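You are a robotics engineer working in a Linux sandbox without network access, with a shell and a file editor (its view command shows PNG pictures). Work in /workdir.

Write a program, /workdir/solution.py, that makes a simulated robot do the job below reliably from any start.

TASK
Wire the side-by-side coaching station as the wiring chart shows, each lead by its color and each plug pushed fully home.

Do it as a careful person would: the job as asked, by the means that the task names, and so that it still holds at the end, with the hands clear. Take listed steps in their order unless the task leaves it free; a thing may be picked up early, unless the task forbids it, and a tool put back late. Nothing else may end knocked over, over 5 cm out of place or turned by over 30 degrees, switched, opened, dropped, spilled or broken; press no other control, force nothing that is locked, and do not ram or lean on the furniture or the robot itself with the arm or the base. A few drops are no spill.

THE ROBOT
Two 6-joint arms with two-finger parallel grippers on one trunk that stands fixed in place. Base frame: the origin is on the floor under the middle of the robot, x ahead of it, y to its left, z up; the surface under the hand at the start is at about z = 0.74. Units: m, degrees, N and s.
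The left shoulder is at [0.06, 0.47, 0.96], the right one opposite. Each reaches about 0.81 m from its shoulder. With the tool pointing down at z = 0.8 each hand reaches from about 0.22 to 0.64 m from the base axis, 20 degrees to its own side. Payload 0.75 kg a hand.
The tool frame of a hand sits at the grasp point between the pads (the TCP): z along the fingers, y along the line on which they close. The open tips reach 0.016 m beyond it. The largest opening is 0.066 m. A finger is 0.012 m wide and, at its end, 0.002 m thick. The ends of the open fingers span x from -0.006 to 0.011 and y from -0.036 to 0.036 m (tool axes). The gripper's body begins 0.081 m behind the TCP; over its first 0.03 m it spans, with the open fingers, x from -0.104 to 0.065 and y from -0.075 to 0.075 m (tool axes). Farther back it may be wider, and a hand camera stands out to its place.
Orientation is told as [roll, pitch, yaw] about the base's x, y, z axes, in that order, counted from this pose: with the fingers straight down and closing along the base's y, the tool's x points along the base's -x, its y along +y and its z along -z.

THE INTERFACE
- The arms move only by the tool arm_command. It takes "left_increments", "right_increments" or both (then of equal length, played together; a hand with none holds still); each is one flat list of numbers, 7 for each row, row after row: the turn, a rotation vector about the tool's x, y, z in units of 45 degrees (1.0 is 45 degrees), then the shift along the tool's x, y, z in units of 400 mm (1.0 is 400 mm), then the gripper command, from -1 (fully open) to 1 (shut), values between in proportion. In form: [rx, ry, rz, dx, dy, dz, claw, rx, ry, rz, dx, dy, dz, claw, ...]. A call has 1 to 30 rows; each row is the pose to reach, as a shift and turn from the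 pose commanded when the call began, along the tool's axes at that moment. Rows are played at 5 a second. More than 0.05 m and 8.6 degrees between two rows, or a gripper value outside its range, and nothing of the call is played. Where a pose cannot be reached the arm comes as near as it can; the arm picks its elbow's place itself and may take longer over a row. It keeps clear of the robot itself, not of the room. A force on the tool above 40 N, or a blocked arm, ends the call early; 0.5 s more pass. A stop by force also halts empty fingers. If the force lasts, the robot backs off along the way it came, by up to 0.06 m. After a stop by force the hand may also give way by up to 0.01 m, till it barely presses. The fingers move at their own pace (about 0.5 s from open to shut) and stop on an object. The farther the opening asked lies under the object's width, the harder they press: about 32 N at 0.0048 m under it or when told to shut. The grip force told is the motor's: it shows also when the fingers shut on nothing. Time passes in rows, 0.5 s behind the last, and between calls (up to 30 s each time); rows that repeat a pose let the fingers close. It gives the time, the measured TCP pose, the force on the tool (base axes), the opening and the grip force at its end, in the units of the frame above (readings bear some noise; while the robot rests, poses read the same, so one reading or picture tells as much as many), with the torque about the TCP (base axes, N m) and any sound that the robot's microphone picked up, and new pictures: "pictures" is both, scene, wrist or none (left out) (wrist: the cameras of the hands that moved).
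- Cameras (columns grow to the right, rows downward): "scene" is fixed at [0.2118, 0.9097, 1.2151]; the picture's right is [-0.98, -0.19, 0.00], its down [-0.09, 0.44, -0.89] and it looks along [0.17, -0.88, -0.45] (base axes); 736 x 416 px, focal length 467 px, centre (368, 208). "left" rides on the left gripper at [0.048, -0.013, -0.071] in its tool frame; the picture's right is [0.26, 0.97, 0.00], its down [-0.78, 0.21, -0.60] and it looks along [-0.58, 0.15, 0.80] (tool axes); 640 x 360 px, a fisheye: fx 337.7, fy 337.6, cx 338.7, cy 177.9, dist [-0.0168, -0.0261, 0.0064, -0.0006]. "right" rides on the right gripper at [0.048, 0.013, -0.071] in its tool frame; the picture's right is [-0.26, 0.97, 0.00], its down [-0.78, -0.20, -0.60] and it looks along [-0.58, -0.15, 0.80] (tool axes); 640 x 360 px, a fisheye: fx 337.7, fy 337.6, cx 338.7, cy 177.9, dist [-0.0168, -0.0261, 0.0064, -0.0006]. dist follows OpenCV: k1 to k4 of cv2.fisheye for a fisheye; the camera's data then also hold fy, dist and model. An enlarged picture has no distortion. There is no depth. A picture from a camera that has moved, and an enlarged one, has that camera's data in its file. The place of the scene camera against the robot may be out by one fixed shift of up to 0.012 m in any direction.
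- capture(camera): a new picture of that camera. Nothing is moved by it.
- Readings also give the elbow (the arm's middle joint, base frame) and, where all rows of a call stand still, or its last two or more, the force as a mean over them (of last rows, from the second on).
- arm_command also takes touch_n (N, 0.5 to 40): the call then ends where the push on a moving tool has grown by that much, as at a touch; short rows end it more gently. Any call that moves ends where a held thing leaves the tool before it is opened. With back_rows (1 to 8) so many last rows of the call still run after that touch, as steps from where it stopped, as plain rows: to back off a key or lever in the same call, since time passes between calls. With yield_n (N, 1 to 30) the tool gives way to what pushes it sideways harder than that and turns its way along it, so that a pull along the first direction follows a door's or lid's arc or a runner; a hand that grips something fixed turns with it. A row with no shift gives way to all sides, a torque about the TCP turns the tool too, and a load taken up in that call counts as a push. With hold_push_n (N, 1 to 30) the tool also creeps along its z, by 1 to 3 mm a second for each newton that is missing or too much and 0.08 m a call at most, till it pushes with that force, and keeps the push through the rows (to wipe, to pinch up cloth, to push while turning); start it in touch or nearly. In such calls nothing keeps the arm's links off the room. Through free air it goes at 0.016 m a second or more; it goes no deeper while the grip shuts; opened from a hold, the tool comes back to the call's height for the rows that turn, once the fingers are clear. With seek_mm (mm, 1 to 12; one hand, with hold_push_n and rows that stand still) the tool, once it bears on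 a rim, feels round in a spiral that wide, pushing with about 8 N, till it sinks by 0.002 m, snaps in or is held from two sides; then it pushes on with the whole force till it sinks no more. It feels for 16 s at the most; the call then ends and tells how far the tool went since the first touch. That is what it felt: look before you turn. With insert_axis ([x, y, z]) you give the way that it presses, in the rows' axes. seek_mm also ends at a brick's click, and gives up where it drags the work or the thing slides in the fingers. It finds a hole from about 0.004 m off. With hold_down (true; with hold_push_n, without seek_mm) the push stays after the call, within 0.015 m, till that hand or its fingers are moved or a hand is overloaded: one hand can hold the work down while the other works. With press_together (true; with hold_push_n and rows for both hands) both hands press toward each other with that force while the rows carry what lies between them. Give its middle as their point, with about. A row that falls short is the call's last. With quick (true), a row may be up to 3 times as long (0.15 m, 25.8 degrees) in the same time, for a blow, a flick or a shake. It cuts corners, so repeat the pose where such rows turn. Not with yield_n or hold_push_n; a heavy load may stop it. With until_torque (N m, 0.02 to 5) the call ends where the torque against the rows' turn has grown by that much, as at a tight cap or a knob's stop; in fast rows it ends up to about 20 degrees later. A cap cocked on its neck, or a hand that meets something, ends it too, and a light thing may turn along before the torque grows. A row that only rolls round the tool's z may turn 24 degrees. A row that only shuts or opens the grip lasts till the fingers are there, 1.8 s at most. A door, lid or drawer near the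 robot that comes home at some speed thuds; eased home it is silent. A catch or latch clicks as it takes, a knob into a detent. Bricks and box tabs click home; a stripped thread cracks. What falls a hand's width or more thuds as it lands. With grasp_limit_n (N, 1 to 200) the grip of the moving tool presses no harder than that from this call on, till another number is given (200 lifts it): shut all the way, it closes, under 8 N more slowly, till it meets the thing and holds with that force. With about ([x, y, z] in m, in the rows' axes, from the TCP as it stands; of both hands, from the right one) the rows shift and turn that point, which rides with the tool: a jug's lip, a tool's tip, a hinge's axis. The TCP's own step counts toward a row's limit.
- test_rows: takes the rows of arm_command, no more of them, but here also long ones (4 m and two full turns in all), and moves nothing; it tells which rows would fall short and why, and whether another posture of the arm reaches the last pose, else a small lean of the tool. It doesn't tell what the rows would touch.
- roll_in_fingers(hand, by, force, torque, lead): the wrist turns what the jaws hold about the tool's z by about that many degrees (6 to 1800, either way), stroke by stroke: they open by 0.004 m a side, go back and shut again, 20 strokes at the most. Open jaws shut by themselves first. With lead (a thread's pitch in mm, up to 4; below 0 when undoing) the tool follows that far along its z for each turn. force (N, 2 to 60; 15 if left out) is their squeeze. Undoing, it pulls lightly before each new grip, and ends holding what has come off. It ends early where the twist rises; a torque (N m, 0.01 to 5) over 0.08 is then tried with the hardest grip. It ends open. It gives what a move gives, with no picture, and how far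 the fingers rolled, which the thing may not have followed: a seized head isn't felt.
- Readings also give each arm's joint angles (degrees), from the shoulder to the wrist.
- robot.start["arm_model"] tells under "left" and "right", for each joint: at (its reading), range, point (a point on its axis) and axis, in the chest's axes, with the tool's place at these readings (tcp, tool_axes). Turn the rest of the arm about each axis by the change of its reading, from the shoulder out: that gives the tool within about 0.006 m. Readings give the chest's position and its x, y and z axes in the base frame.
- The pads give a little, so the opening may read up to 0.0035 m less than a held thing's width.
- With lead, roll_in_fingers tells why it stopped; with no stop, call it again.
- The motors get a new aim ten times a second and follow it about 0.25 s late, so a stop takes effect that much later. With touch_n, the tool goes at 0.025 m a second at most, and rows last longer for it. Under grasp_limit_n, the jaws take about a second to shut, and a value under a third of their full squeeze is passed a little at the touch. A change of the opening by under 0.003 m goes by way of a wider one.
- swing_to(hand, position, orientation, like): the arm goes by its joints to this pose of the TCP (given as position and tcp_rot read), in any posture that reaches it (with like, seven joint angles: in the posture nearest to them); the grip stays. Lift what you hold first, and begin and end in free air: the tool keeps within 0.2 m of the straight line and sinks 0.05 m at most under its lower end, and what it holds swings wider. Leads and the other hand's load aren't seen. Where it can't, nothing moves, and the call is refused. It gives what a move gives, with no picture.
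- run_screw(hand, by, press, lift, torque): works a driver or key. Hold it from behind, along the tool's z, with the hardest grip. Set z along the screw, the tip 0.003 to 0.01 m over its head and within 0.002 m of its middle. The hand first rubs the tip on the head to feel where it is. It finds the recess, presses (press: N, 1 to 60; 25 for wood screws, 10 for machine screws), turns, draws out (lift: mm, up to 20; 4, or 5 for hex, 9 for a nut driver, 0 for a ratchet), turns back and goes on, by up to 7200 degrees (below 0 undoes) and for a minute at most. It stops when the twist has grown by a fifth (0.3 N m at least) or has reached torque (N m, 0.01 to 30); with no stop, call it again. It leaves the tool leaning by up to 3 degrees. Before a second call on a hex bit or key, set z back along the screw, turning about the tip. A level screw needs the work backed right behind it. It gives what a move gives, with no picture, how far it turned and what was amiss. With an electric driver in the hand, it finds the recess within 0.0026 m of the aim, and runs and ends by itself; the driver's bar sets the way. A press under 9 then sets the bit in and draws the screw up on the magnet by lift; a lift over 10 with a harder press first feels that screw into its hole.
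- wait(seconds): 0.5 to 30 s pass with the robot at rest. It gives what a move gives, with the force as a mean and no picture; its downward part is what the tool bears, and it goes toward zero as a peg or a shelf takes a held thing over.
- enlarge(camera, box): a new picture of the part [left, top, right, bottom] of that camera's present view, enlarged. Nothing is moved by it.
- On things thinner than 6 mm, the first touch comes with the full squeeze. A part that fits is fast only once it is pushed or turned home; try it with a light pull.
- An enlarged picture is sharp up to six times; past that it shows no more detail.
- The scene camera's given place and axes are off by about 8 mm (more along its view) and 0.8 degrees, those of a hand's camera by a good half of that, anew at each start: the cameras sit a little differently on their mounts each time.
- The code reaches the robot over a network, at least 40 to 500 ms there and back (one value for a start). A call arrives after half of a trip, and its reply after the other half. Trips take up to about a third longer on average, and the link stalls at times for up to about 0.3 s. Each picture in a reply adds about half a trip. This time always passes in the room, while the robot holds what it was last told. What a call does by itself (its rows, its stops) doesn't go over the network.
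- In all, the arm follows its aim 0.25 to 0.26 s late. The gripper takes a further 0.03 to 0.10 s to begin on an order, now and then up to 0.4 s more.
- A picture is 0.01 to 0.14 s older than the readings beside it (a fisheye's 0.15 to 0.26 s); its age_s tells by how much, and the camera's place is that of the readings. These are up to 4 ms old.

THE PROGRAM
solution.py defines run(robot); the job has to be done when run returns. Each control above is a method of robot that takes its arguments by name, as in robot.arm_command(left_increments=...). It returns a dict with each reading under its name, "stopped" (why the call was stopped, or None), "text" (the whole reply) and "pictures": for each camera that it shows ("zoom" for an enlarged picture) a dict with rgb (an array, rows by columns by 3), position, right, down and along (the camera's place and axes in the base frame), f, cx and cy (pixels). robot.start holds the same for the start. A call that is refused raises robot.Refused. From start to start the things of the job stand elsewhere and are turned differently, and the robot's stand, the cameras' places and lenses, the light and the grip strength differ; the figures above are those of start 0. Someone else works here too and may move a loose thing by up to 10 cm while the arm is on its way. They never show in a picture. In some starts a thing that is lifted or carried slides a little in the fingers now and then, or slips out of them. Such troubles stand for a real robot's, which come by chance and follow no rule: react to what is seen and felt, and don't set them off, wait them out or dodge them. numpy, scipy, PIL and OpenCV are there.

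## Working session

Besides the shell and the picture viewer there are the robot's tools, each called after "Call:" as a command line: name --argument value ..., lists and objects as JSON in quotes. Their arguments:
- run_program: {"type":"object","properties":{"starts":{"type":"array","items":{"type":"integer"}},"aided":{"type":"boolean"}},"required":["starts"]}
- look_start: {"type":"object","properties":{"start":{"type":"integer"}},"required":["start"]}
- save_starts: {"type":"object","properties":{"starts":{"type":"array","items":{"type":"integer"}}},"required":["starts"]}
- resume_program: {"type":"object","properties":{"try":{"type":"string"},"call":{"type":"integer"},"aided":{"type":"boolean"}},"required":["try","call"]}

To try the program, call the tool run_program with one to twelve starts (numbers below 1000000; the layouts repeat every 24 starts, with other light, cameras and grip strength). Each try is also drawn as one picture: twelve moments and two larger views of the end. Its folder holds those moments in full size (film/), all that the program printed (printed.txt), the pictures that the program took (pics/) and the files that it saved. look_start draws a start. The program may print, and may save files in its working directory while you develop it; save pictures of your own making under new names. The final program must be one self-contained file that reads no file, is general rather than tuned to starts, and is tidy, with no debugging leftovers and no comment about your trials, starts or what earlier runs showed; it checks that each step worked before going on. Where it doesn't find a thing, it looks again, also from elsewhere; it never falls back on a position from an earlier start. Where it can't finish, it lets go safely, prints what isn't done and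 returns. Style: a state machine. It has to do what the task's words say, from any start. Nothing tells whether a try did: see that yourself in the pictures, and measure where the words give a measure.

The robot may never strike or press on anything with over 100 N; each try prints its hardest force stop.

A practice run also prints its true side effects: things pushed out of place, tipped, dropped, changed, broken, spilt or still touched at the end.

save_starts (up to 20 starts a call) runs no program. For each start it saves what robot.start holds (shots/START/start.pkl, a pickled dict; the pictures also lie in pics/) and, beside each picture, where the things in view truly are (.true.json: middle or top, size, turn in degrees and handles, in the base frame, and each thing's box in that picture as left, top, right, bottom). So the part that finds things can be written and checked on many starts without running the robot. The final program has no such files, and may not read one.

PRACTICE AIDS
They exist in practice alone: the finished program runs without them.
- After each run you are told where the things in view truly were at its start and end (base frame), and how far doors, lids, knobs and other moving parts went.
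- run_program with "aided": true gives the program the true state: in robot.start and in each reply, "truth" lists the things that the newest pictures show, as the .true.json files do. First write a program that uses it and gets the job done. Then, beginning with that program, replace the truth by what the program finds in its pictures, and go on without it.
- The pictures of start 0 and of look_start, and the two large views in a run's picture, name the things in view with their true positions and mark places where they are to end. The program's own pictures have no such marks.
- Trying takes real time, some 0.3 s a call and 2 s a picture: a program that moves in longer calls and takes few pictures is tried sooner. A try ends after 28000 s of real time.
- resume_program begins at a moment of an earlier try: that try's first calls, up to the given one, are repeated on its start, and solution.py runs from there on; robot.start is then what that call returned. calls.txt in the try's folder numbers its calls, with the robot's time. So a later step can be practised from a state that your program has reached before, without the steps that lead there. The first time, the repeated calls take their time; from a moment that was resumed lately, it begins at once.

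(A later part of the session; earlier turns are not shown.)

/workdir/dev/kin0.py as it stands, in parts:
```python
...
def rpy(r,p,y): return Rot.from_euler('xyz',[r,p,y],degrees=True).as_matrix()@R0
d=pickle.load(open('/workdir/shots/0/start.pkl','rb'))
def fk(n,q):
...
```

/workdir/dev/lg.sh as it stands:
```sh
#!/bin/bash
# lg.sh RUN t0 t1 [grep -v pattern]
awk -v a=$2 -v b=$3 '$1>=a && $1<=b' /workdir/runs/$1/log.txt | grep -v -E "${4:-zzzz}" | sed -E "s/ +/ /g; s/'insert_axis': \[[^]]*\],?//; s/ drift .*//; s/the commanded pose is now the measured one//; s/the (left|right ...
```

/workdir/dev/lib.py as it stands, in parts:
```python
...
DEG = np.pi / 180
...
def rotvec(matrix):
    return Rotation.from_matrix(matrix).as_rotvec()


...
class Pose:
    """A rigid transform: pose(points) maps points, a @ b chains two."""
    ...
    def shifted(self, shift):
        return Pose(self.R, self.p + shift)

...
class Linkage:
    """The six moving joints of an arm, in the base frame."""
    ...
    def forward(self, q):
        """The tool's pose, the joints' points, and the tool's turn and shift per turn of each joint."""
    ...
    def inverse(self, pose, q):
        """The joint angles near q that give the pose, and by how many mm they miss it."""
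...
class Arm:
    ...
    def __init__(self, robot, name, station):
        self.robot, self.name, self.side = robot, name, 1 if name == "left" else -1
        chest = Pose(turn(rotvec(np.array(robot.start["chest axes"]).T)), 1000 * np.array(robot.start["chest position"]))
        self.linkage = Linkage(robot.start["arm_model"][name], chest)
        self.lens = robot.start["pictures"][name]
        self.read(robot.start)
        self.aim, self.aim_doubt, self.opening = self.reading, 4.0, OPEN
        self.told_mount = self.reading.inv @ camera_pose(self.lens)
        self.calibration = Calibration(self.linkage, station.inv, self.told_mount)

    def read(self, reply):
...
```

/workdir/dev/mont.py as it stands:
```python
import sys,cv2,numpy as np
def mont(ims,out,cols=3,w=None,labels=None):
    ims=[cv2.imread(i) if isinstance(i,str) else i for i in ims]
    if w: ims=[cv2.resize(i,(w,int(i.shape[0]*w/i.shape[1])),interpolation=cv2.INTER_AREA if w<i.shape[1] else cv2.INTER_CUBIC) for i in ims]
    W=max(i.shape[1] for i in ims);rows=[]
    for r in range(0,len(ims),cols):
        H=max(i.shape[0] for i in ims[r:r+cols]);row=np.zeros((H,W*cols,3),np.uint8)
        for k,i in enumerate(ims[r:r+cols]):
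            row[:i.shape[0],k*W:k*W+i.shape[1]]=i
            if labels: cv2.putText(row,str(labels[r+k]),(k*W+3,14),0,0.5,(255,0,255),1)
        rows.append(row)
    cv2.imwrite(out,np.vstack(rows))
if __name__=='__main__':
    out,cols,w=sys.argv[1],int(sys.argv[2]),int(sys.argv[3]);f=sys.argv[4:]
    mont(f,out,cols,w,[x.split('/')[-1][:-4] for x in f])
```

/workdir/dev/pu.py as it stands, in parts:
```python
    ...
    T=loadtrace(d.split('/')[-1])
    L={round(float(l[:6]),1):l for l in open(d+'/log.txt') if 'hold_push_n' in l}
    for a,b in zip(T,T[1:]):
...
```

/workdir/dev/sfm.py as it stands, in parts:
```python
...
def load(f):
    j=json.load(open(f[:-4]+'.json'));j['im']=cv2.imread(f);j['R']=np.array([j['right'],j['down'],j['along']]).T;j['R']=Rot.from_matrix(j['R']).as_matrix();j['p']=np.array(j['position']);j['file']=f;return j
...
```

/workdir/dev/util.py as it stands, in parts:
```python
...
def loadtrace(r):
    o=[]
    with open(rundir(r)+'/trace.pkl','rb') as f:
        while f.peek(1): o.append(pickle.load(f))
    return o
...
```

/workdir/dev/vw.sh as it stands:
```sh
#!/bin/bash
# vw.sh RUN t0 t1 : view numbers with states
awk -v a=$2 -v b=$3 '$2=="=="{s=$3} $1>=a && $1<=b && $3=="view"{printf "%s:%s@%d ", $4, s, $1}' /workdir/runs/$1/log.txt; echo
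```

```bash
cd /workdir/dev; cat > pu2.py <<'E'
from util import *
for d in sorted(glob.glob('/workdir/runs/'+sys.argv[1])):
    T=loadtrace(d.split('/')[-1])
    L=open(d+'/log.txt').read().split('\n')
    for i,b in enumerate(T):
        if 'hold_push_n' in b[5] and not b[6]:
            a=T[i-1]
            go=[l for l in L if l[7:].strip().startswith('go') and float(l[:6])>b[1]][:1]
            print(d[-11:],b[0][0],'%.0f %.1fs'%(b[1],b[1]-a[1]),'q',(a[3]/DEG)[1:5].round(0),'cmd-q',((a[2]-a[3])/DEG).round(1),'moved',(b[8]-a[8]).round(1),'F',b[4],'next',go[0][:6],go[0][go[0].rindex('['):] if go else '')
E
python pu2.py '01[456]*' | sed -E 's/ +/ /g'; ./lg.sh 016_start67 1255 1325 "learn|plug |view " | cut -c1-230
```

```text
014_start25 r 599 17.6s q [ 66. 41. -36. 53.] cmd-q [0. 0. 0. 0. 0. 0.] moved [1.7 6.3 3.6] F [-9.7 9.7 2.7] next 602.9 [ 20.33 -20.05 14.17]
014_start26 l 282 13.1s q [ 48. 71. -23. 50.] cmd-q [-0.2 1.1 -0.1 -0.2 -0.1 -0. ] moved [ 7.5 -4.2 -3.8] F [-16.2 5.1 -2.3] next 285.2 [12.14 6.73 14.81]
014_start28 r 741 17.8s q [ 46. 88. -72. 29.] cmd-q [-0.1 1.2 -0.4 0.2 0.5 -0.2] moved [10.5 0.9 -5.9] F [-11.2 -3.8 -2.1] next 745.2 [ 9.02 1.8 20.8 ]
014_start28 r 770 17.9s q [ 46. 89. -76. 30.] cmd-q [-0.2 1. 0.1 -0.6 -0.3 0.6] moved [13.7 1.4 0.8] F [-14.6 -4.5 -2.2] next 792.3 [ 3.18 -0.65 2.77]
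014_start30 r 187 17.5s q [ 37. 93. -12. 35.] cmd-q [-0.1 0.9 0.1 0.2 -0.4 -0.4] moved [ 4.3 1.2 -2.8] F [-12.8 1.6 6.7] next 189.3 [ 6.4 -5.32 14.02]
014_start30 r 741 18.5s q [ 40. 88. -11. 36.] cmd-q [-0.1 1.4 -0.9 -0.2 0.6 0.3] moved [10.1 0.5 -8. ] F [-22.8 -0.4 0.7] next 744.8 [ 11.99 -10.26 16.18]
014_start30 r 766 17.7s q [41. 85. -7. 40.] cmd-q [-0.1 1.3 -0.8 -0. 0.6 -0.3] moved [ 5.3 2.1 -2. ] F [-15.4 -2.3 -0.5] next 769.0 [ 6.15 -5.04 13.57]
014_start30 r 853 18.0s q [ 43. 96. -81. 28.] cmd-q [-0.3 1. -0.3 0.2 -0.4 -0.5] moved [11. -0.3 -5.5] F [-8.7 3.1 -7.9] next 856.4 [ 8.95 -4.39 19.03]
014_start30 r 878 17.7s q [ 42. 94. -67. 26.] cmd-q [-0.1 1.2 -0.6 0.4 0.3 -0.3] moved [11.5 1. -4.1] F [-11.7 0.1 -4. ] next 881.4 [ 9.61 -4.17 21.17]
014_start30 r 903 17.6s q [ 42. 94. -66. 26.] cmd-q [-0.3 1.2 -0.5 0. -0.4 -0.3] moved [11.9 -0.2 -6.3] F [-16.9 -2.4 1.5] next 905.7 [ 6.72 -0.9 21.71]
014_start33 r 247 17.5s q [ 31. 104. -15. 30.] cmd-q [-0.3 1.1 -0.3 0.4 0.2 -0.6] moved [ 5.3 1.6 -3.3] F [-7.8 -0.4 -0.1] next 248.7 [ 5.7 1.07 12.84]
014_start35 r 555 17.6s q [ 56. 58. -28. 55.] cmd-q [-0.1 1. 0.3 -0. -0.1 -0. ] moved [ 5.3 1.7 -3.4] F [-8.1 1.5 2.3] next 557.7 [17.21 -3.72 24.44]
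014_start37 r 448 2.8s q [ 61. 56. -51. 54.] cmd-q [-0.2 1.4 -0.4 0.1 -0.4 0. ] moved [ 5.7 3.6 -4.6] F [-14.7 -10.1 1. ] next 450.6 [ 8.69 -7.49 8.05]
014_start37 r 460 2.6s q [ 61. 51. -37. 56.] cmd-q [-0.1 1.2 0.1 0.1 -0.3 0.1] moved [ 8.7 -0.2 -4.4] F [-10.5 -9.4 -0.4] next 462.7 [ 8.06 -4.86 7.26]
014_start41 r 221 4.7s q [ 54. 74. -72. 37.] cmd-q [-0.1 -1.2 -0.7 0.2 -0.1 -0.1] moved [9.4 2.3 3.9] F [-14. -0.8 -0.4] next 224.3 [ 11.81 -17.91 -2.18]
014_start41 r 238 10.0s q [ 54. 72. -68. 37.] cmd-q [-0.1 1.1 -0.1 -0.3 -0.3 -0.1] moved [ 8.4 10.1 3.6] F [-14.5 -7.8 -0.1] next 240.5 [ 6.43 -2.91 10.93]
014_start41 r 262 17.9s q [ 54. 74. -69. 36.] cmd-q [ 0. 1.6 -0.6 -0.1 0.6 0. ] moved [ 9.8 2.2 -6.6] F [-9.8 2.9 0.1] next 265.4 [ 12.11 -10.68 16.26]
014_start41 l 810 17.5s q [ 65. 49. -54. 51.] cmd-q [-0.1 1.1 0.1 -0.3 -0.1 0.4] moved [ 0.9 0.4 -3.9] F [-3.7 -9.5 2.1] next 816.6 [16.3 18.91 11.04]
014_start44 r 722 17.3s q [ 29. 110. -19. 21.] cmd-q [-0.2 1.2 -0.5 -0.2 0.3 0.2] moved [ 4.5 1.1 -1.6] F [-12.9 -2.3 -5.4] next 724.8 [ 6.66 2.93 14.23]
015_start27 l 192 18.3s q [46. 74. 1. 67.] cmd-q [-0.2 1.4 -0.5 0.2 0.1 0. ] moved [16.3 -1. -1.8] F [-11.9 -1.6 6.4] next 223.4 [ 0.22 20.37 13.38]
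015_start27 l 212 17.6s q [47. 71. -2. 66.] cmd-q [-0.9 2.6 -2.8 2.5 3.1 -1.9] moved [1.1 0.3 3.2] F [-14.9 -2.7 6.4] next 223.4 [ 0.22 20.37 13.38]
015_start34 l 754 3.0s q [ 61. 52. -44. 45.] cmd-q [-0.2 1.4 -0.4 0.2 -0.2 -0.1] moved [ 5. -1.1 -7.5] F [-17.8 11.1 -1.2] next 758.1 [ 5.38 2.96 13.83]
015_start36 l 676 17.7s q [ 53. 62. -23. 51.] cmd-q [-0.3 1.3 -0.4 0.1 -0.1 -0.5] moved [ 7.9 -3. 1.8] F [-18.5 10.2 -0.4] next 679.7 [ 8.87 2.98 14.82]
015_start39 l 344 17.4s q [67. 30. -1. 85.] cmd-q [0. 0. 0. 0. 0. 0.] moved [0.5 0.2 3.5] F [-11.6 3.1 -10.9] next 352.9 [ 9.04 9.51 -12.55]
015_start46 l 624 11.0s q [ 54. 61. -20. 52.] cmd-q [-0.2 1.4 -0.5 -0. 0.4 -0.2] moved [12.3 1.4 -3. ] F [-11.4 4.7 -7.2] next 638.7 [ 0.24 -1.38 -2.77]
016_start56 l 420 18.1s q [ 31. 103. -8. 39.] cmd-q [-0.4 1.1 -0.4 0.4 0.2 -0.7] moved [16.9 1.4 2. ] F [-12.3 -7.4 -5.3] next 447.8 [-0.07 -1.67 -0.44]
016_start56 l 439 17.4s q [33. 98. -2. 43.] cmd-q [ 1.5 0.3 1.3 -5.5 -2.1 6. ] moved [ 2. -0.7 6.8] F [-18.3 -4.5 -1.9] next 447.8 [-0.07 -1.67 -0.44]
016_start65 l 354 17.5s q [68. 30. -1. 82.] cmd-q [ 0.1 -0.5 0.9 0. -0.3 0.1] moved [ 0.8 -0.7 0.1] F [-2.9 -1. 1.3] next 361.6 [ 5.09 2.2 -19.67]
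016_start67 r 270 17.4s q [ 48. 78. -45. 36.] cmd-q [0. 0. 0. 0. 0. 0.] moved [ 2. 0.5 -0.3] F [-13. -5.5 6.4] next 274.0 [1.9 0.78 2.76]
016_start67 r 386 17.5s q [ 37. 95. -17. 32.] cmd-q [-0.1 1.1 -0.2 -0. -0.1 -0.2] moved [ 5.6 1.1 -2.5] F [-16.3 0.3 -1.5] next 388.3 [ 6.87 -2.71 13.56]
016_start67 l 495 17.7s q [ 52. 65. -23. 45.] cmd-q [-0.1 1.2 -0.2 -0.4 -0.1 0.4] moved [ 8.7 -2. -0.7] F [-11.3 1.6 2.1] next 497.8 [10.7 2.31 21.87]
016_start67 l 1094 2.8s q [ 60. 56. -50. 42.] cmd-q [-0.1 1.5 -0.8 -0.2 0.5 0.2] moved [ 8.3 -3.5 -5.5] F [-17.3 10.2 1.3] next 1096.7 [ 3.92 2.22 10.98]
016_start67 l 1104 2.9s q [ 61. 52. -48. 45.] cmd-q [ 0. 1.4 -0.4 -0.3 0.4 0.3] moved [13.4 0.8 -1.9] F [-8.6 7.8 -0.6] next 1116.1 [-5.1 2.04 -0.19]
016_start67 l 1172 17.9s q [ 52. 64. -21. 46.] cmd-q [-0.2 1.1 0.1 -0.2 -0.3 0. ] moved [12.1 -4.3 -0.8] F [-16. 0.7 0.7] next 1174.8 [13.1 8.82 19.61]
016_start67 l 1228 17.7s q [ 52. 64. -23. 45.] cmd-q [-0.2 1.1 0. 0. -0.2 -0.3] moved [ 9.5 -2.1 -2.3] F [-6.3 -2. 3.3] next 1229.8 [ 8.57 1.82 20.44]
016_start67 l 1281 13.7s q [ 50. 69. -29. 40.] cmd-q [-0.1 1.2 -0.1 -0.3 -0.2 0.3] moved [ 7.1 -10.9 5.3] F [-16.7 2.1 3.3] next 1284.1 [10.66 5.72 17.27]
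016_start67 l 1297 8.4s q [ 55. 55. -14. 56.] cmd-q [-0.3 1.2 -0.2 0.3 -0.1 -0.4] moved [ 9.9 -1. -14.6] F [ 0.9 -4.6 -2.5] next 1299.2 [ 9.17 -0.56 26.68]

1255.3 #593 l [-104. 6.3 20.6] F [-1.7 0.4 4.3] gap 14.1 
1255.3 pose gripped [-86.8 -1.04 6.31] [ 11.6 -3.45 -31.63]
1255.3 TRUTH gripped [0.481, 0.044, 0.749] err [17.83 8.72 2.82] yaw -120.0 tilt 93 [0.739, 0.758]
1255.3 aloft 0.74 14.1
1255.3 == lift black splitter PHONE 15.25
1257.4 #594 l [-119.7 10. 70.8] F [ 1.3 -3.1 -2.2] gap 14.1   [-0.03 -0.1 0.11 -0.05 0.11 0.18] [-0.08 -0.93 -0.32]
1257.4 fits 0.49 0.54 [-0.01 -2.42 1.16 0.17 0.26 1.9 ]
1257.4 lifted 0.54 [-0. -3.28 1.39 0.11 0.64 2. ]
1257.4 pose lifted [-102.29 2.77 58.58] [ 10.69 -6.67 -30.7 ]
1257.4 TRUTH lifted [0.466, 0.048, 0.798] err [18.43 8.91 0.26] yaw -120.0 tilt 93 [0.789, 0.808]
1257.4 == carry black splitter PHONE 15.25
1260.9 #596 l [-51.5 66.2 39. ] F [ 1.1 -0.1 1. ] gap 14.1   [-0. -0.1 -0.18 -0.84 -0.06 0.39] [-2.65 0.29 -2.85]
1260.9 == align black splitter PHONE 15.25
1260.9 located 14 14 2 2
1260.9 fits 0.48 0.5 [-0.01 -0.82 -1.02 0.56 -0.18 -0.11]
1260.9 in hand 0.48 [ 0.01 -0.19 -0.31 0.67 0.06 -0.33]
1260.9 pose align [-33.5 66.36 24.45] [-0.04 0.5 -0.19]
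1260.9 TRUTH align [0.532, 0.105, 0.766] err [16.21 9.28 1.21] yaw -90.0 tilt 89 [0.759, 0.773]
1262.7 #598 l [-43.7 66.1 41.2] F [-3.6 2.9 0.7] gap 14.1   [-0.02 0.08 -0.45 0.04 0.4 -0.2 ] [-1.12 0.31 -1.37]
1263.8 #599 l [-37.6 65.8 42.4] F [-3.4 3.6 1.1] gap 14.1   [ 0.06 -0.11 0.24 -0.25 -0.15 0.09] [ 0.47 -0.06 -0.1 ]
1264.6 #600 l [-33.4 65.7 41.5] F [-3.6 2.7 -0.2] gap 14.1   [-0. -0.14 0.02 0.12 0.13 -0.06] [ 0.2 -0.07 -1.08]
1265.7 #601 l [-42. 64.5 42.3] F [ 3.4 -4.5 -2.1] gap 14.1   [-0.05 -0.32 0.64 -0.21 -0.37 0.18] [ 0.65 -1.36 -0.21]
1266.7 #602 l [-38. 65.1 42.7] F [-4. 3.4 1. ] gap 14.1   [ 0. 0.05 -0.09 -0.06 0.3 -0.07] [ 0.1 -0.7 0.17]
1267.6 #603 l [-33.8 65.7 42.6] F [-3.7 3.3 0.9] gap 14.1   [ 0.02 -0.1 0.3 -0.38 -0.38 0.45] [-0.17 -0.1 0.02]
1267.6 pose before [-15.73 65.92 28.13] [ 0.12 0.27 -0.04]
1267.6 TRUTH before [0.55, 0.104, 0.77] err [16.47 9.09 1.52] yaw -90.0 tilt 89 [0.763, 0.777]
1267.6 == insert black splitter PHONE 15.25
1281.3 #604 l [-26.7 54.8 47.9] F [-16.7 2.1 3.3] gap 14.1 {'hold_push_n': 19, 'seek_mm': 1.5, } went: [0.0012, -0.0088, 0.0066]
1282.2 #605 l [-27. 54.5 46.9] F [-7.8 -4.4 0.4] gap 14.1 
1282.2 pose pushed [-9.24 54.8 32.01] [ 1.51 2.88 -0.86]
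1282.2 TRUTH pushed [0.556, 0.093, 0.774] err [16.17 9.17 1.13] yaw -91.0 tilt 94 [0.766, 0.783]
1284.1 #607 l [-38.8 71.5 59.5] F [ 4.1 -5.1 -2.2] gap 14.1   [ 1.09 0.66 2.63 -1.72 -3.47 4.03] [10.66 5.72 17.27]
1284.1 == align black splitter PHONE 15.25
1284.1 located 32 40 0 0
1284.1 fits 0.34 0.45 [ 0.02 -12.08 -0.05 0.26 0.64 2. ]
1284.1 in hand 0.45 [ 0.04 -12.98 -0.31 0.67 0.31 1.74]
1284.1 pose align [-18.17 72.21 46.32] [ 1.18 -12.42 -0.77]
1284.1 TRUTH align [0.544, 0.11, 0.787] err [12.61 8.59 2.81] yaw -90.0 tilt 96 [0.778, 0.796]
1286.8 #609 l [-40.9 66.1 43.8] F [-5.1 4.1 0.6] gap 14.1   [ 0.08 0.2 -0.77 0.26 1.09 -0.02] [ 0.94 0.73 -1.35]
1287.7 #610 l [-38. 65. 43.4] F [-5.3 4.8 0.6] gap 14.1   [-0.11 -0.25 0.13 0.18 -0.07 -0.32] [-0.57 -0.35 -1.84]
1288.6 #611 l [-33.4 65.1 44.8] F [-4.6 4.4 0.3] gap 14.1   [-0.11 -0.15 0.24 0.16 -0.31 -0.24] [-0.5 -0.26 -0.38]
1288.6 pose before [-16.02 65.84 27.82] [0.22 0.05 0.12]
1288.6 TRUTH before [0.547, 0.104, 0.772] err [13.79 9.18 3.83] yaw -89.0 tilt 84 [0.763, 0.781]
1288.6 == insert black splitter PHONE 15.25
1297.0 #612 l [-23.5 64.1 30.2] F [ 0.9 -4.6 -2.5] gap 14.1 {'hold_push_n': 19, 'seek_mm': 2.5, } went: [0.0008, 0.0014, -0.0144]
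1297.0 pose pushed [-8.3 64.93 13.38] [ 1.58 2.29 -0.7 ]
1297.0 TRUTH pushed [0.556, 0.103, 0.758] err [15.04 9.05 3.8 ] yaw -90.0 tilt 84 [0.748, 0.767]
1299.2 #614 l [-37.7 64.8 71.1] F [ 5.5 -4.6 -2.4] gap 14.1   [ 0.6 0.44 4.61 -0.77 -5.09 2.34] [ 9.17 -0.56 26.68]
1299.2 == align black splitter PHONE 15.25
1299.2 located 17 22 0 0
1299.2 fits 0.54 0.57 [-0. 1.14 0.52 -1.21 0.2 -0.09]
1299.2 in hand 0.54 [-0. 1.77 0.6 -1.05 0.22 -0.21]
1299.2 pose align [-23.51 65.59 54.85] [0.2 1.97 0.13]
1299.2 TRUTH align [0.542, 0.104, 0.798] err [16.33 9.41 2.49] yaw -90.0 tilt 86 [0.79, 0.807]
1301.5 #616 l [-40. 65.7 42.5] F [ 0.6 -0.8 1.5] gap 14.1   [-0.04 -0.21 0.16 0.05 -0.29 -0.36] [-0.68 0.35 -1.49]
1302.5 #617 l [-35.9 65.8 42.5] F [-4.8 4.1 0.8] gap 14.1   [-0.04 0.09 -0.48 0.07 0.32 -0.51] [-1.12 0.5 -1.47]
1303.4 #618 l [-29.8 64.8 44.4] F [-5.2 3.7 0.6] gap 14.1   [-0.04 0.02 0.01 0.15 0.18 -0.35] [ 0.5 -0.58 0.41]
1303.4 pose before [-14.94 65.44 28.66] [-0.13 -0.23 0.2 ]
1303.4 TRUTH before [0.551, 0.104, 0.772] err [16.69 9.66 3.09] yaw -90.0 tilt 88 [0.764, 0.779]
1303.4 == insert black splitter PHONE 15.25
1320.5 #619 l [ 23.6 54.8 178.6] F [-7.1 5.2 0. ] gap 14.1 {'hold_push_n': 19, 'seek_mm': 3.5, } left hand out of reach, approached as far as the arm can: row 6 (row 6: joint 2 at its end (1 is at the shoulder); short by 0.0 m and
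1320.5 pose pushed [ 39.88 53.87 163.55] [-5.31 -3.55 -0.57]
1320.5 TRUTH pushed [0.584, 0.103, 0.882] err [ -4.84 21.02 -21.21] yaw -94.0 tilt 24 [0.857, 0.908]
1324.8 #621 l [-44.7 66.7 35.3] F [ 5.5 -4.5 1.3] gap 14.1   [ 0.31 -1. 0.18 -0.23 0.79 0.48] [ 1.67 1.4 -8.88]
1324.8 == align black splitter PHONE 15.25
1324.8 located 16 16 2 2
1324.8 fits 0.17 0.3 [-0.2 11.79 -1.41 0.81 1.13 -6.02]
1324.8 in hand 0.3 [-0.17 11.41 -1.15 0.87 1.4 -6.1 ]
1324.8 pose align [-28.74 69.07 13.13] [-0.18 11.6 -1.38]
1324.8 TRUTH align [0.529, 0.106, 0.763] err [8.18 7.3 7.4 ] yaw -93.0 tilt 22 [0.738, 0.788]
1324.8 == put_down black splitter PHONE 16.25
```

```bash
cd /workdir/dev; cat ../src/50_kin.py; sed -n 1,40p t11.py
```

```text
# ---------------------------------------------------------------- the arms

TOOL_DOWN = np.diag([-1.0, 1.0, -1.0])
LINK_WEIGHTS = (0.0, 7.8, 2.9, 3.9, 2.5, 6.9)


def tool_axes(heading, lean, roll=0.0):
    """The hand from above, its camera behind, the fingertips leaning ahead along `heading`."""
    return turn(heading * Z) @ turn(roll * X) @ turn(-lean * Y) @ TOOL_DOWN


def camera_pose(picture):
    axes = np.array([picture["right"], picture["down"], picture["along"]]).T
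    return Pose(turn(rotvec(axes)), 1000 * np.array(picture["position"]))


class Linkage:
    """The six moving joints of an arm, in the base frame."""

    def __init__(self, model, chest):
        self.used = np.flatnonzero(np.linalg.norm(model["axis"], axis=1) > 0.5)
        self.axes = unit(np.array(model["axis"])[self.used]) @ chest.R.T
        self.points = chest(1000 * np.array(model["point"])[self.used])
        self.rest = np.radians(model["at"])[self.used]
        self.limits = np.radians(model["range"])[self.used]
        self.tool = chest @ Pose(turn(rotvec(np.array(model["tool_axes"]).T)), 1000 * np.array(model["tcp"]))

    def forward(self, q):
        """The tool's pose, the joints' points, and the tool's turn and shift per turn of each joint."""
        link, axes, points = Pose(), [], []
        for axis, point, R in zip(self.axes, self.points, turn(self.axes * (q - self.rest)[:, None])):
            axes.append(link.R @ axis)
            points.append(link(point))
            link = link @ Pose(R, point - R @ point)
        tool, points = link @ self.tool, np.array(points)
        return tool, points, np.c_[axes, np.cross(axes, tool.p - points)].T

    def inverse(self, pose, q):
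        """The joint angles near q that give the pose, and by how many mm they miss it."""
        lever = np.array([200, 200, 200, 1, 1, 1])
        for _ in range(25):
            tool, _, jacobian = self.forward(q)
            miss = lever * np.r_[rotvec(pose.R @ tool.R.T), pose.p - tool.p]
            if np.linalg.norm(miss) < 0.005:
                break
            slopes = lever[:, None] * jacobian
            step = np.linalg.solve(slopes.T @ slopes + 25 * np.eye(6), slopes.T @ miss)
            q = q + step / max(1, abs(step).max() / 0.5)
        return q, np.linalg.norm(miss)

    def weight_torques(self, q):
        """The torque (N m) that the arm's own weight puts on each joint."""
        tool, points, jacobian = self.forward(q)
        middles = np.array([points[0], (points[1] + 2 * points[2]) / 3, (2 * points[2] + points[4]) / 3,
                            (points[2] + 3 * points[4]) / 4, tool((0, 0, -140)), tool((-20, 0, -95))])
        weights = np.triu(np.broadcast_to(LINK_WEIGHTS, (6, 6)))
        levers = (weights @ middles - weights.sum(axis=1)[:, None] * points) / 1000
        return np.sum(np.cross(levers, -Z) * jacobian[:3].T, axis=1)


def twists(axes, points, focus):
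    """The turn, and the shift at `focus`, per turn about each of these axes."""
    return np.c_[axes, np.cross(axes, focus - points)].T


class Calibration:
    """Where the tool truly is in the station's frame, learnt from views of the devices.

    The unknowns come in sixes: a step of the base, the joints' zeros, their sag per N m, a step of the tool.
    """
    DOUBTS = np.r_[spread((0.08, 0.08, 2), (15, 15, 3)), np.radians([0.01, 0.7, 0.7, 2, 2.3, 3]),
                   np.radians([0.01, 0.04, 0.15, 0.3, 0.5, 1]), spread(0.35, 0.7)]
    USUAL_SAG = np.radians([0, 0, 0.13, 0.8, 0.5, 0])
    SCATTER = spread(0.12, 0.5)

    def __init__(self, linkage, base, mount):
        self.linkage, self.first_base, self.mount = linkage, base, mount
        self.values, self.covariance, self.sightings = np.zeros(24), np.diag(self.DOUBTS ** 2), []

    @property
    def base(self):
        return Pose().moved(self.values[:6]) @ self.first_base

    def bend(self, q):
        return self.values[6:12] + (self.USUAL_SAG + self.values[12:18]) * self.linkage.weight_torques(q)

    def tool(self, q):
        return self.base @ self.linkage.forward(q + self.bend(q))[0].moved(self.values[18:])

    def joints(self, tool, near):
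        """The joint readings, near these, at which the tool has this pose, and by how many mm they miss."""
        q, miss = self.linkage.inverse(self.base.inv @ tool @ Pose().moved(self.values[18:]).inv, near)
        return q - self.bend(q - self.bend(q)), miss

    def slopes(self, q, focus):
        """The tool's turn, and shift at `focus`, per change of each unknown."""
        tool, points, jacobian = self.linkage.forward(q + self.values[6:12])
        tool, joints = self.base @ tool, twists(jacobian[:3].T @ self.base.R.T, self.base(points), focus)
        return np.hstack([twists(np.eye(3), 0, focus), np.eye(6)[:, 3:], joints, joints * self.linkage.weight_torques(q),
                          twists(tool.R.T, tool.p, focus), np.eye(6)[:, 3:] @ tool.R])

    def doubt(self, q, focus):
        slopes = self.slopes(q, focus)
        return np.sqrt(np.diag(slopes @ self.covariance @ slopes.T) + self.SCATTER ** 2)

    def learn(self, q, camera, focus, covariance):
        trust = np.linalg.inv(4 * covariance + np.diag(self.SCATTER ** 2))
        self.sightings.append((q, camera, Pose(p=focus), trust))
        self.solve()

    def solve(self):
        for tolerance in (1e6, 1e3, 30, 30) if len(self.sightings) < 8 else (30,):
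            normal, pull = np.diag(self.DOUBTS ** -2), -self.values / self.DOUBTS ** 2
            for q, camera, frame, trust in self.sightings:
                miss, slopes = frame.step_to(camera @ (self.tool(q) @ self.mount).inv @ frame), self.slopes(q, frame.p)
                weighted = slopes.T @ trust / (1 + miss @ trust @ miss / tolerance)
                normal, pull = normal + weighted @ slopes, pull + weighted @ miss
            self.covariance = np.linalg.inv(normal)
            self.values = self.values + self.covariance @ pull


from util import *
import os
class R: pass
ST.update({4:(0,581,88),3:(0,535,80),15:(0,533,-12),22:(0,535,-25)})
lib.note=lambda *a:print('   ',*[np.round(x,1) if isinstance(x,(float,np.ndarray)) else x for x in a]) if a[0] in('order','grasp') else 0
for s in (0,3,4,17,21,22):
    r=R();r.start=pickle.load(open(f'/workdir/shots/{s}/start.pkl','rb'));lib.find_station=lambda p:station(s);J=Job(r);t=J.table
    J.wiring={k:c for k,c in zip(SOCKETS,'green yellow green yellow red black black blue red white white blue'.split())}
    for n in range(13,18):
        v=loadview(f'011_start{s}',n);v.built=v.cover(DEVICES,2.0);t.update(v,SHAPES)
    print('start',s)
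    for k in range(6):
        t0=time.time();J.choose();nx=J.choose_grasp();print('  ',J.colour,nx.__name__,J.socket and J.socket.name,round(time.time()-t0,1))
        if J.grasp:
            g=J.grasp;a=J.arm=g.arm;a.q=a.posture(g.hover);a.gap=12;J.held=replace(g.plug,pose=g.pose(7).inv@g.axis)
            if not J.find_home():
                t0=time.time();p=t.resting_place(J.arms,a,J.held,J.socket,0);print('      rest',p and ((p@J.held.pose).p,(p@J.held.pose).heading/DEG),round(time.time()-t0,1))
            elif abs(J.home.heading)>.01: print('      slant',J.home.heading/DEG)
        for k in J.vacant(J.colour): t.seated[k]=J.colour
```

```bash
cd /workdir/dev; cat > pu3.py <<'E'
from util import *
st=pickle.load(open('/workdir/shots/0/start.pkl','rb'))
chest=Pose(p=1000*np.array(st['chest position']))
LK={n:Linkage(st['arm_model'][n],chest) for n in('left','right')}
for d in sorted(glob.glob('/workdir/runs/'+sys.argv[1])):
    T=loadtrace(d.split('/')[-1])
    L=open(d+'/log.txt').read().split('\n')
    for i,b in enumerate(T):
        if 'hold_push_n' in b[5] and not b[6]:
            go=[l for l in L if l[7:].strip().startswith('go') and float(l[:6])>b[1]][0]
            tg=float(go[:6]);e=np.array(go[go.rindex('[')+1:-1].split(),float)
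            if tg-b[1]>5: continue
            K=LK[b[0]];print(d[-11:],b[0],b[1],'err',e)
            for c in T[i-1:i+4]:
                if c[1]>tg+.05: break
                aim=K.forward(c[2])[0];rd=K.forward(c[3])[0]
                cm=K.inverse(aim.shifted(e),c[3])[0]
                print('    %.1f'%c[1],'aim-reading',(aim.p-rd.p).round(1),(rotvec(aim.R@rd.R.T)/DEG).round(1),'belief',((c[2]-c[3])/DEG).round(1),'if real',((cm-c[3])/DEG).round(1),'F',c[4])
E
python pu3.py '016_start67' | sed -E 's/ +/ /g' | head -40
```

```text
016_start67 right 270.3 err [1.9 0.78 2.76]
 252.9 aim-reading [0. 0. 0.] [0. 0. 0.] belief [0. 0. 0. 0. 0. 0.] if real [-0.1 -0. -0.6 0.6 0.4 -0.8] F [-2.7 -2.1 3.1]
 270.3 aim-reading [-1.7 -0.6 0.4] [-0.1 -1.2 1. ] belief [ 0.2 -0.7 1.9 -2.9 -1.6 2.1] if real [ 0.1 -0.7 1.3 -2.3 -1.2 1.3] F [-13. -5.5 6.4]
 271.2 aim-reading [ 1.1 0.2 -0. ] [ 0.1 -1.1 0.9] belief [ 0. -0.2 1. -2.2 -1.4 1.5] if real [-0.1 -0.2 0.3 -1.6 -1. 0.7] F [-8.4 -2.6 5.4]
 272.0 aim-reading [-0.9 0.6 -0. ] [ 0.1 -0.6 0.5] belief [ 0.2 -0.3 0.8 -1.4 -0.8 1.2] if real [ 0.1 -0.3 0.2 -0.8 -0.4 0.4] F [-1.5 0.5 4.9]
 274.0 aim-reading [-1.5 2. 7.5] [ 0.8 -1. 0.3] belief [ 0.3 -1.2 1.2 -1.5 -0.7 1.7] if real [ 0.2 -1.3 0.6 -0.7 -0.4 0.7] F [ 4.6 3.3 -2.6]
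016_start67 right 385.8 err [ 6.87 -2.71 13.56]
 368.3 aim-reading [-1.2 -1.3 -8.7] [-0.3 0.7 0.1] belief [-0.1 1.1 -0.2 -0. -0.1 -0.2] if real [-0.7 0.2 -1.9 1.4 2.1 -2.4] F [-4.3 -2.3 0.8]
 385.8 aim-reading [-6.6 -3.1 -6.5] [-0.5 -1.8 0.5] belief [ 0.3 -0.7 3.6 -3.6 -4. 3.2] if real [-0.3 -1.6 2. -2.2 -1.7 1. ] F [-16.3 0.3 -1.5]
 386.6 aim-reading [ 0.5 -1.1 -7.4] [-0.2 -1.4 0.2] belief [ 0.1 0.5 1.2 -2.4 -2.7 2.2] if real [-0.5 -0.3 -0.4 -1. -0.4 0.1] F [-7.3 1.5 4.4]
 388.3 aim-reading [-5.8 4.3 -5. ] [ 0.4 -1. 0.2] belief [ 0.8 -0.3 2.1 -1.8 -2.7 2.6] if real [ 0.1 -1.2 0.5 -0.1 -0.4 0. ] F [ 4.7 1.6 -2.2]
016_start67 left 495.0 err [10.7 2.31 21.87]
 477.3 aim-reading [ -0.5 3.3 -11.5] [0.7 0.5 0.3] belief [-0.1 1.2 -0.2 -0.4 -0.1 0.4] if real [-1.1 0.3 -2.9 1.3 3. -2.6] F [-4.4 4. 0.5]
 495.0 aim-reading [-11.2 3.3 -10.3] [-0.3 -3.5 -0.7] belief [ 1.2 -2.9 9.2 -5.7 -8. 5.9] if real [ 0.2 -3.9 6.4 -4. -4.9 2.9] F [-11.3 1.6 2.1]
 495.8 aim-reading [ 0.6 3.1 -11.5] [-0.8 -3.3 -0.3] belief [ 0.2 -1. 5.4 -4.2 -6.6 4.1] if real [-0.7 -1.8 2.4 -2.6 -3.4 1.2] F [-5.9 -3. -0.2]
 497.8 aim-reading [-11.7 -6.4 -10.3] [-1.4 -2.5 -0.9] belief [ 1.5 -1.3 5.6 -4. -6.2 5. ] if real [ 0.5 -2.3 2.9 -2. -3.2 1.7] F [ 4. -5.1 -1.7]
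016_start67 left 1093.7 err [ 3.92 2.22 10.98]
 1090.9 aim-reading [ 0.3 3.4 -12.9] [1. 0.4 0.5] belief [-0.1 1.5 -0.8 -0.2 0.5 0.2] if real [-0.5 0.4 -0.7 0.8 0.9 -1.5] F [-4.2 5. 0.6]
 1093.7 aim-reading [-9.7 6.4 -8.3] [ 0.1 -0.8 0. ] belief [ 0.6 -1.9 6. -4.5 -2.4 5.7] if real [ 0.1 -3. 6.1 -3.5 -2. 4.1] F [-17.3 10.2 1.3]
 1094.6 aim-reading [ 1.9 4.4 -11.9] [ 0.1 -0.4 0.3] belief [-0.3 0.9 0.8 -1.9 -1.2 2.1] if real [-0.7 -0.2 0.9 -0.9 -0.7 0.6] F [-4.7 -2.8 1.4]
 1096.7 aim-reading [-4.3 -5.7 1.7] [-0.9 -0.5 -0.4] belief [ 0.6 -0.2 0.5 -1. -0.7 1.6] if real [ 0.2 -1.3 0.4 0.1 -0.2 -0.2] F [ 4.1 -6.4 -1.7]
016_start67 left 1171.8 err [13.1 8.82 19.61]
 1153.9 aim-reading [ -0.9 3.3 -11.8] [0.7 0.6 0. ] belief [-0.2 1.1 0.1 -0.2 -0.3 0. ] if real [-1.8 -0.1 -1.7 1.4 1.9 -3.3] F [-3.9 4.1 -0.4]
 1171.8 aim-reading [-14.4 6.1 -10.8] [-1.2 -1.9 0.6] belief [ 0.7 -3.6 10.1 -3.4 -7.7 5.6] if real [-0.9 -4.8 8.4 -1.9 -5.5 2.3] F [-16. 0.7 0.7]
 1172.7 aim-reading [-0.2 2.5 -6.8] [-1.3 -1.4 1.2] belief [-0. -0.7 3.3 -1.6 -3.8 3.2] if real [-1.6 -1.7 1.3 -0.2 -1.5 0.1] F [-2.8 -7.1 1.5]
 1174.8 aim-reading [-13.4 -12. -8.2] [-2.2 -0.6 -0.2] belief [ 1.5 -0.6 3.2 -0.7 -3.9 3.4] if real [-0.1 -1.8 1.5 1. -1.8 -0.2] F [ 4.5 -5.4 -1.7]
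016_start67 left 1227.7 err [ 8.57 1.82 20.44]
 1210.0 aim-reading [ -0.8 3.5 -11.5] [ 0.7 0.7 -0.1] belief [-0.2 1.1 0. 0. -0.2 -0.3] if real [-1. 0.1 -2.3 1.5 2.6 -2.9] F [-4.4 3.8 1.1]
 1227.7 aim-reading [-11.8 4.1 -9.1] [-1.7 -1.9 0.1] belief [ 0.6 -3.2 9. -2.9 -7.5 4.8] if real [-0.2 -4.2 6.7 -1.5 -4.7 2.2] F [-6.3 -2. 3.3]
 1229.8 aim-reading [-9. -5.1 -9. ] [-2.7 -1. -0.1] belief [ 0.7 -1.1 4.5 -1. -5.5 3.3] if real [-0.1 -2.2 2.2 0.7 -2.7 0.5] F [ 5.1 -5.2 -1. ]
016_start67 left 1281.3 err [10.66 5.72 17.27]
 1267.6 aim-reading [ -0.6 3. -11.8] [0.7 0.5 0.2] belief [-0.1 1.2 -0.1 -0.3 -0.2 0.3] if real [-1.4 0.1 -1.6 1.7 1.6 -3.1] F [-3.7 3.3 0.9]
 1281.3 aim-reading [ -9.4 12.5 -17.1] [-0.8 -1.7 0.2] belief [-0. -2.2 8.8 -4.9 -7.3 6. ] if real [-1.3 -3.3 7.3 -3. -5.5 2.7] F [-16.7 2.1 3.3]
 1282.2 aim-reading [ 1.1 3.6 -10.9] [-1. -1.4 0.5] belief [-0.2 -0. 2.9 -2.5 -3.9 3.4] if real [-1.4 -1. 1.2 -0.7 -2. 0.3] F [-7.8 -4.4 0.4]
 1284.1 aim-reading [-11.4 -9. -6.2] [-2.2 -0.8 -0.1] belief [ 1.2 -0.6 3.1 -1.8 -3.7 4.2] if real [-0. -1.8 1.6 0.4 -1.9 0.5] F [ 4.1 -5.1 -2.2]
016_start67 left 1297.0 err [ 9.17 -0.56 26.68]
 1288.6 aim-reading [ -0.7 3.2 -11.8] [ 0.5 0.8 -0. ] belief [-0.3 1.2 -0.2 0.3 -0.1 -0.4] if real [-0.8 0.7 -4.6 1.1 4.5 -2.3] F [-4.6 4.4 0.3]
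 1297.0 aim-reading [-11.5 3.3 3.1] [-1. -1.4 0.6] belief [ 0.6 -4.7 9.1 -1.3 -5.7 2.9] if real [ 0. -5.2 4.7 -0.4 -1.1 1. ] F [ 0.9 -4.6 -2.5]
 1299.2 aim-reading [ -8.8 -2.6 -14.9] [-1.2 -0.9 0.2] belief [ 0.7 -0.9 5. -0.9 -5.3 2.5] if real [ 0.1 -1.5 0.7 0.1 -0.7 0.4] F [ 5.5 -4.6 -2.4]
```

```bash
cd /workdir/dev
./vw.sh 016_start67 585 606; cat ../src/40_plugs.py
```

```text
71:check@589 72:search@592 73:search@597 74:approach@604 
# ---------------------------------------------------------------- finding the plugs

@dataclass(eq=False)
class Plug:
    colour: str
    pose: Pose
    score: float = 1.0
    shape: Shape = None
    under: frozenset = frozenset()  # the colours of the leads that lie over it

    def __post_init__(self):
        self.shape = self.shape or SHAPES[self.colour]

    @property
    def parts(self):
        return self.shape.parts(self.colour)

    @property
    def middle(self):
        return self.pose(-BODY_LENGTH / 2 * X)

    @property
    def pitch(self):
        return -np.arcsin(self.pose.R[2, 0])

    @property
    def reversed(self):
        return replace(self, pose=self.pose @ Pose(turn(np.pi * Z), -BODY_LENGTH * X))

    @property
    def roll(self):
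        """How far it is rolled from lying flat, either face up."""
        return 0.0 if self.shape.round else wrap(2 * np.arctan2(*self.pose.R[2, 1:])) / 2

    @property
    def points(self):
        return self.pose(np.vstack([part.points for part in self.parts]))

    @property
    def across(self):
        return self.span(self.footprint.R[:, 1])

    @property
    def footprint(self):
        """The upright frame on the table under the plug."""
        return Pose(turn(self.pose.heading * Z), self.pose.p * (1, 1, 0))

    def span(self, direction):
        return np.ptp(self.parts[0].points @ (direction @ self.pose.R))

    def placed(self, R, middle):
        return replace(self, pose=Pose(R, middle + R[:, 0] * BODY_LENGTH / 2))

    def is_at(self, other, within):
        return self.colour == other.colour and np.linalg.norm(self.middle - other.middle) < within


class PlugMatch(Match):
    """A match that also counts the edges between a plug's faces, and gives more for explaining a longer outline."""

    def __init__(self, view, plug, frame, depths=(0.8, 2), spacing=2):
        parts = [part.at(plug.pose) for part in plug.parts]
        super().__init__(view, [part.at(frame.inv) for part in parts], frame, depths, spacing)
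        places, first, second = np.moveaxis(plug.shape.creases[::spacing // 2] @ plug.pose.R.T, 1, 0)
        places = places + plug.pose.p
        toward = unit(view.pose.p - places)
        seen = np.minimum(np.sum(first * toward, axis=1), np.sum(second * toward, axis=1)) > 0.2
        along = unit(view.project(places + np.cross(first, second)) - view.project(places))
        self.creases, self.crease_ways = frame.inv(places[seen]), -doubled(*along[seen].T)
        self.full_marks = len(self.rim) + len(self.creases) / 2 + 100 / spacing

    def contrast(self, colour, inner, outer):
        return np.clip(sample(self.view.tone(colour), inner) - sample(self.view.tone(colour), outer), 0, 0.7)

    def marks(self, pixels):
        return super().marks(pixels) + np.sum(sample(self.view.soft_edges, pixels(self.creases)) * self.crease_ways, axis=(1, 2))


def fitted(view, plug, sigma, tries=200, shrinks=(0.5, 0.3), leash=0.0, axes=None):
    """The plug where it fits the view best, a step of about `sigma` away along its own axes or along these."""
    frame = Pose(plug.pose.R if axes is None else axes, plug.middle)
    pose, score = PlugMatch(view, plug, frame).search(sigma, tries, shrinks, leash)
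    return replace(plug, pose=pose @ frame.inv @ plug.pose, score=score)


def thick_spots(view, colour):
    """Places on the table where something of that colour is about as thick as a plug."""
    mask = np.uint8((view.likeness(colour) > 0.5) & (view.hidden | view.built == 0))
    mask = cv2.morphologyEx(mask, cv2.MORPH_CLOSE, np.ones((3, 3)))
    depth = cv2.GaussianBlur(cv2.distanceTransform(mask, cv2.DIST_L2, 5), (0, 0), 1.0)
    rows, columns = np.nonzero((depth == ndimage.maximum_filter(depth, 9)) & (depth > 2))
    places, spots = view.on_level(np.c_[columns, rows] + 0.5, 6.0), []
    radii = (depth[rows, columns] + 0.5) / view.pixels_per_mm(places)
    for i in np.argsort(abs(radii - 7)):
        apart = all(np.linalg.norm(places[i] - spot) > 12 for spot in spots)
        if 3.4 < radii[i] < 15 and apart and -310 < places[i, 0] < 110 and view.shows_well(places[i]):
            spots.append(places[i])
    return spots[:10]


def judged(view, plug):
    """The plug, marked down for gaps or other colours in its body, for its own colour ahead and for no cable behind."""
    unseen = view.hidden | view.built
    behind = unseen | view.cover([plug.parts[0].at(plug.pose)], 0.5)

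    def share(points, mask, otherwise, colour=plug.colour):
        uv = view.project(plug.pose(points))
        seen = sample(mask, uv, 255) == 0
        return np.max((np.sum(sample(view.likeness(colour), uv) * seen, axis=-1) + otherwise) / (seen.sum(axis=-1) + 1))

    def fan(start, lengths, pitches, swing):
        bends = turn(grid((0,), pitches, range(-swing, swing + 1, 5)) * DEG)
        return start * X + np.outer(lengths, X) @ np.swapaxes(bends, 1, 2)

    inside = grid(range(-23, -2, 2), (-3, 0, 3), (-2, 2))
    body = share(inside, unseen, 0.8)
    foreign = max(share(inside, unseen, 0, colour) for colour in {"green", "red", "blue"} - {plug.colour})
    ahead = share(fan(0, range(12 if plug.colour == "white" else 7, 26, 2), (0,), 5), behind, 0)
    tail = share(fan(-BODY_LENGTH - BOOT_LENGTH, range(-15, -2), (-25, 0, 25), 45), behind, 0.8)
    gaps = 0.1 * (1 - body) - 0.08 if plug.colour in ("black", "white") else 0.4 * (1 - body)
    return replace(plug, score=plug.score - gaps - 0.5 * ramp(foreign, 0.3, 0.7) - 0.25 * ahead - 0.2 * (1 - tail))


def slid(view, plug):
    """The plug, shifted and turned a little on the table to where it fits the view best."""
    return fitted(view, plug, spread((0, 0, 4), (2.5, 1.2, 0)), 160, (0.5, 0.3, 0.15), axes=plug.footprint.R)


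def clearest(plugs):
    return sorted(plugs, key=lambda plug: -plug.score)


def laid(view, plug, heading, pitch, roll):
    """The plug turned so and resting on the table, at the same place in the view."""
    plug = plug.placed(turn(heading * Z) @ turn(pitch * Y) @ turn(roll * X), plug.middle)
    return plug.placed(plug.pose.R, view.on_level(view.project([plug.middle]), plug.middle[2] - plug.points[:, 2].min())[0])


def plug_at(view, colour, spot):
    """The plug that, lying flat or on its side at about this spot, fits the view best."""
    plug, guesses = Plug(colour, Pose()).placed(np.eye(3), spot), []
    rolls = (0, np.pi / 2) if plug.shape is USB else (0,)
    for heading, roll in product(np.arange(0, 360, 20) * DEG, rolls):
        guess = laid(view, plug, heading, 0, roll)
        frame = Pose(guess.footprint.R, guess.middle)
        pose, score = PlugMatch(view, guess, frame, (2,), 4).search(spread((0, 0, 6), (5, 2, 0)), 100, (0.4,))
        guesses.append(Plug(colour, pose @ frame.inv @ guess.pose, score))
    plugs = clearest(slid(view, guess) for guess in clearest(guesses)[:2 * len(rolls) + 1])
    return clearest(judged(view, plug) for plug in plugs + [slid(view, plugs[0].reversed)])[0]


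def lying_plug(view, plug):
    """The plug as a close view shows it: flat on the table, or else tilted and rolled as its cable holds it."""
    rolls = (0,) if plug.shape.round else (0, 45, 90, 135)
    guesses = [slid(view, laid(view, plug, plug.pose.heading, pitch * DEG, roll * DEG))
               for pitch, roll in product((0, 14, 28, -14, -28), rolls)]
    flat = fitted(view, slid(view, guesses[0]), spread((0, 0, 1), (0.5, 0.3, 0)))
    sigma = spread((0 if plug.shape.round else 10, 4, 2), (1.5, 0.6, 1.5))
    free = clearest(fitted(view, fitted(view, guess, sigma), 0.4 * sigma) for guess in clearest(guesses)[:4])[0]
    TUNE["last"] = flat, free; note("    lying", flat.score, free.score, free.pitch / DEG, free.roll / DEG, free.middle[2])  #DEV
    alike = abs(free.pitch) < 5 * DEG and abs(free.roll) < 15 * DEG and free.middle[2] < flat.middle[2] + 4
    return flat if alike or flat.score > free.score - 0.04 else free


def find_plugs(view, colour):
    """The plugs of that colour that lie on the table in this view, the clearest first."""
    plugs = []
    for plug in clearest(plug_at(view, colour, spot) for spot in thick_spots(view, colour)):
        whole = view.shows(plug.pose(np.outer((-BODY_LENGTH - BOOT_LENGTH, -BODY_LENGTH / 2, 6), X))).all()
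        if whole and plug.score > 0.39 and not any(plug.is_at(other, 12) for other in plugs):
            plugs.append(replace(plug, under=leads_over(view, plug)))
    return plugs


def leads_over(view, plug):
    """The colours of the other leads that lie over the plug's body."""
    uv = view.project(plug.footprint(grid(range(-28, -1), (-3, 0, 3), (plug.middle[2] + 3,))))
    own = sample(view.likeness(plug.colour), uv)
    return frozenset(colour for colour in SHAPES if np.sum(sample(view.likeness(colour), uv) > own + 0.7) > 4)


def crossed_by_cable(view, plug):
    """Whether another lead lies across the front half of the plug."""
    places = grid(range(-10, plug.shape.tip[0] + 1), (0,), (plug.span(Z) / 2,))[:, None, None]
    wings = grid(range(-10, 11, 2), (plug.across / 2 + 4,), (0,))[:, None] * np.linspace(-1, 1, 7)[:, None]
    uv = view.project(Pose(plug.footprint.R, plug.pose.p)(places + wings))
    return any(sample(view.likeness(colour), uv).min(axis=2).max() > 0.6 for colour in SHAPES if colour != plug.colour)


def refit(view, plug, sigma):
    """The plug fitted closely to the view, given that it is off by a step of about `sigma`."""
    return fitted(view, plug, sigma, 1000, (0.4, 0.3, 0.2, 0.12, 0.07), 0.02)


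def sharpened(view, plug, sigma):
    """The plug with its outline drawn onto the very edges."""
    frame = Pose(plug.pose.R, plug.middle)
    within = frame.inv @ plug.pose
    return replace(plug, pose=fit_pose([view], [part.at(within) for part in plug.parts], frame, frame, sigma, (1.0, 0.6), 1)[0] @ within)


def held_plug(view, plug, margin):
    """The plug as the view shows it in the fingers: about as believed, unless another way fits better by this margin."""
    kept, guesses = refit(view, plug, spread((0, 2, 1), (1.5, 0.4, 0.8))), []
    nearer = plug.pose.R @ unit(plug.pose.inv(view.pose.p) * (1, 0, 1))
    for pitch, depth in product((0, 14, 28, -14, -28, -45, -62), (0, -4, 4)):
        guess = plug.placed(plug.pose.R @ turn(pitch * DEG * Y), plug.middle + depth * nearer)
        guesses.append(fitted(view, guess, spread((0, 0, 1), (4, 0.4, 2)), 160))
    sigma = spread((0, 4, 1), (1.5, 0.3, 1.5))
    slipped = clearest(fitted(view, fitted(view, guess, sigma), 0.4 * sigma) for guess in clearest(guesses)[:3])[0]
    TUNE["last"] = kept, slipped; note("    fits", kept.score, slipped.score, plug.pose.step_to(slipped.pose) / spread(1, 1))  #DEV
    return sharpened(view, slipped if slipped.score > kept.score + margin else kept, spread((0.1, 2, 1.5), (2, 0.4, 0.7)))


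def seated_plug(view, socket, colour):
    """The plug as the view shows it in or just in front of this socket; its score is low if there is none."""
    sigma = spread((0.1, 1.5, 1), (5, 0.6, 0.6))
    plug = sharpened(view, refit(view, Plug(colour, Pose(p=socket.centre - 2 * X)), sigma), sigma)
    mark([view], colour, plug.pose); note("seat", plug.score, plug.pose.p - socket.centre, socket.name)  #DEV
    return plug


def follow_cord(view, plug):
    """Places 5 mm apart along a plug's cable, taken to lie on the table, as far as the view shows it."""
    boot, place = view.on_level(view.project(plug.pose(np.outer((-BODY_LENGTH, -BODY_LENGTH - BOOT_LENGTH), X))), 2.0)
    heading, path, blind = np.arctan2(*(place - boot)[1::-1]), [place], 0
    bends, likeness = np.radians(np.arange(-40, 41, 4)), view.likeness(plug.colour) * (view.hidden == 0)
    while len(path) < CORD_LENGTH / 5 and blind < 6:
        ways = turn(np.outer(heading + bends, Z))
        lines = path[-1] + grid(range(2, 13), (-5, 0, 5), (0,)) @ np.swapaxes(ways, 1, 2)
        right, middle, left = np.moveaxis(sample(likeness, view.project(lines)).reshape(len(bends), -1, 3), 2, 0)
        scores = np.mean(middle - 0.7 * np.minimum(left, right) - 0.15 * (left + right), axis=1) - 0.2 * abs(bends)
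        blind = 0 if scores.max() > 0.25 else blind + 1
        heading += bends[scores.argmax()]
        path.append(path[-1] + 5 * ways[scores.argmax(), :, 0])
    return np.array(path[:len(path) - blind])


def cord_pieces(path, colour):
    """The straight pieces of a cable, heading toward the path's start, with their distances from it."""
    for i in range(3, len(path) - 3):
        chord = path[i - 3] - path[i + 3]
        if np.linalg.norm(chord) > 28.5:
            pose = Pose(turn(np.arctan2(chord[1], chord[0]) * Z), path[i] + unit(chord) * BODY_LENGTH / 2)
            yield 5.0 * i, Plug(colour, pose, shape=CORD)
```

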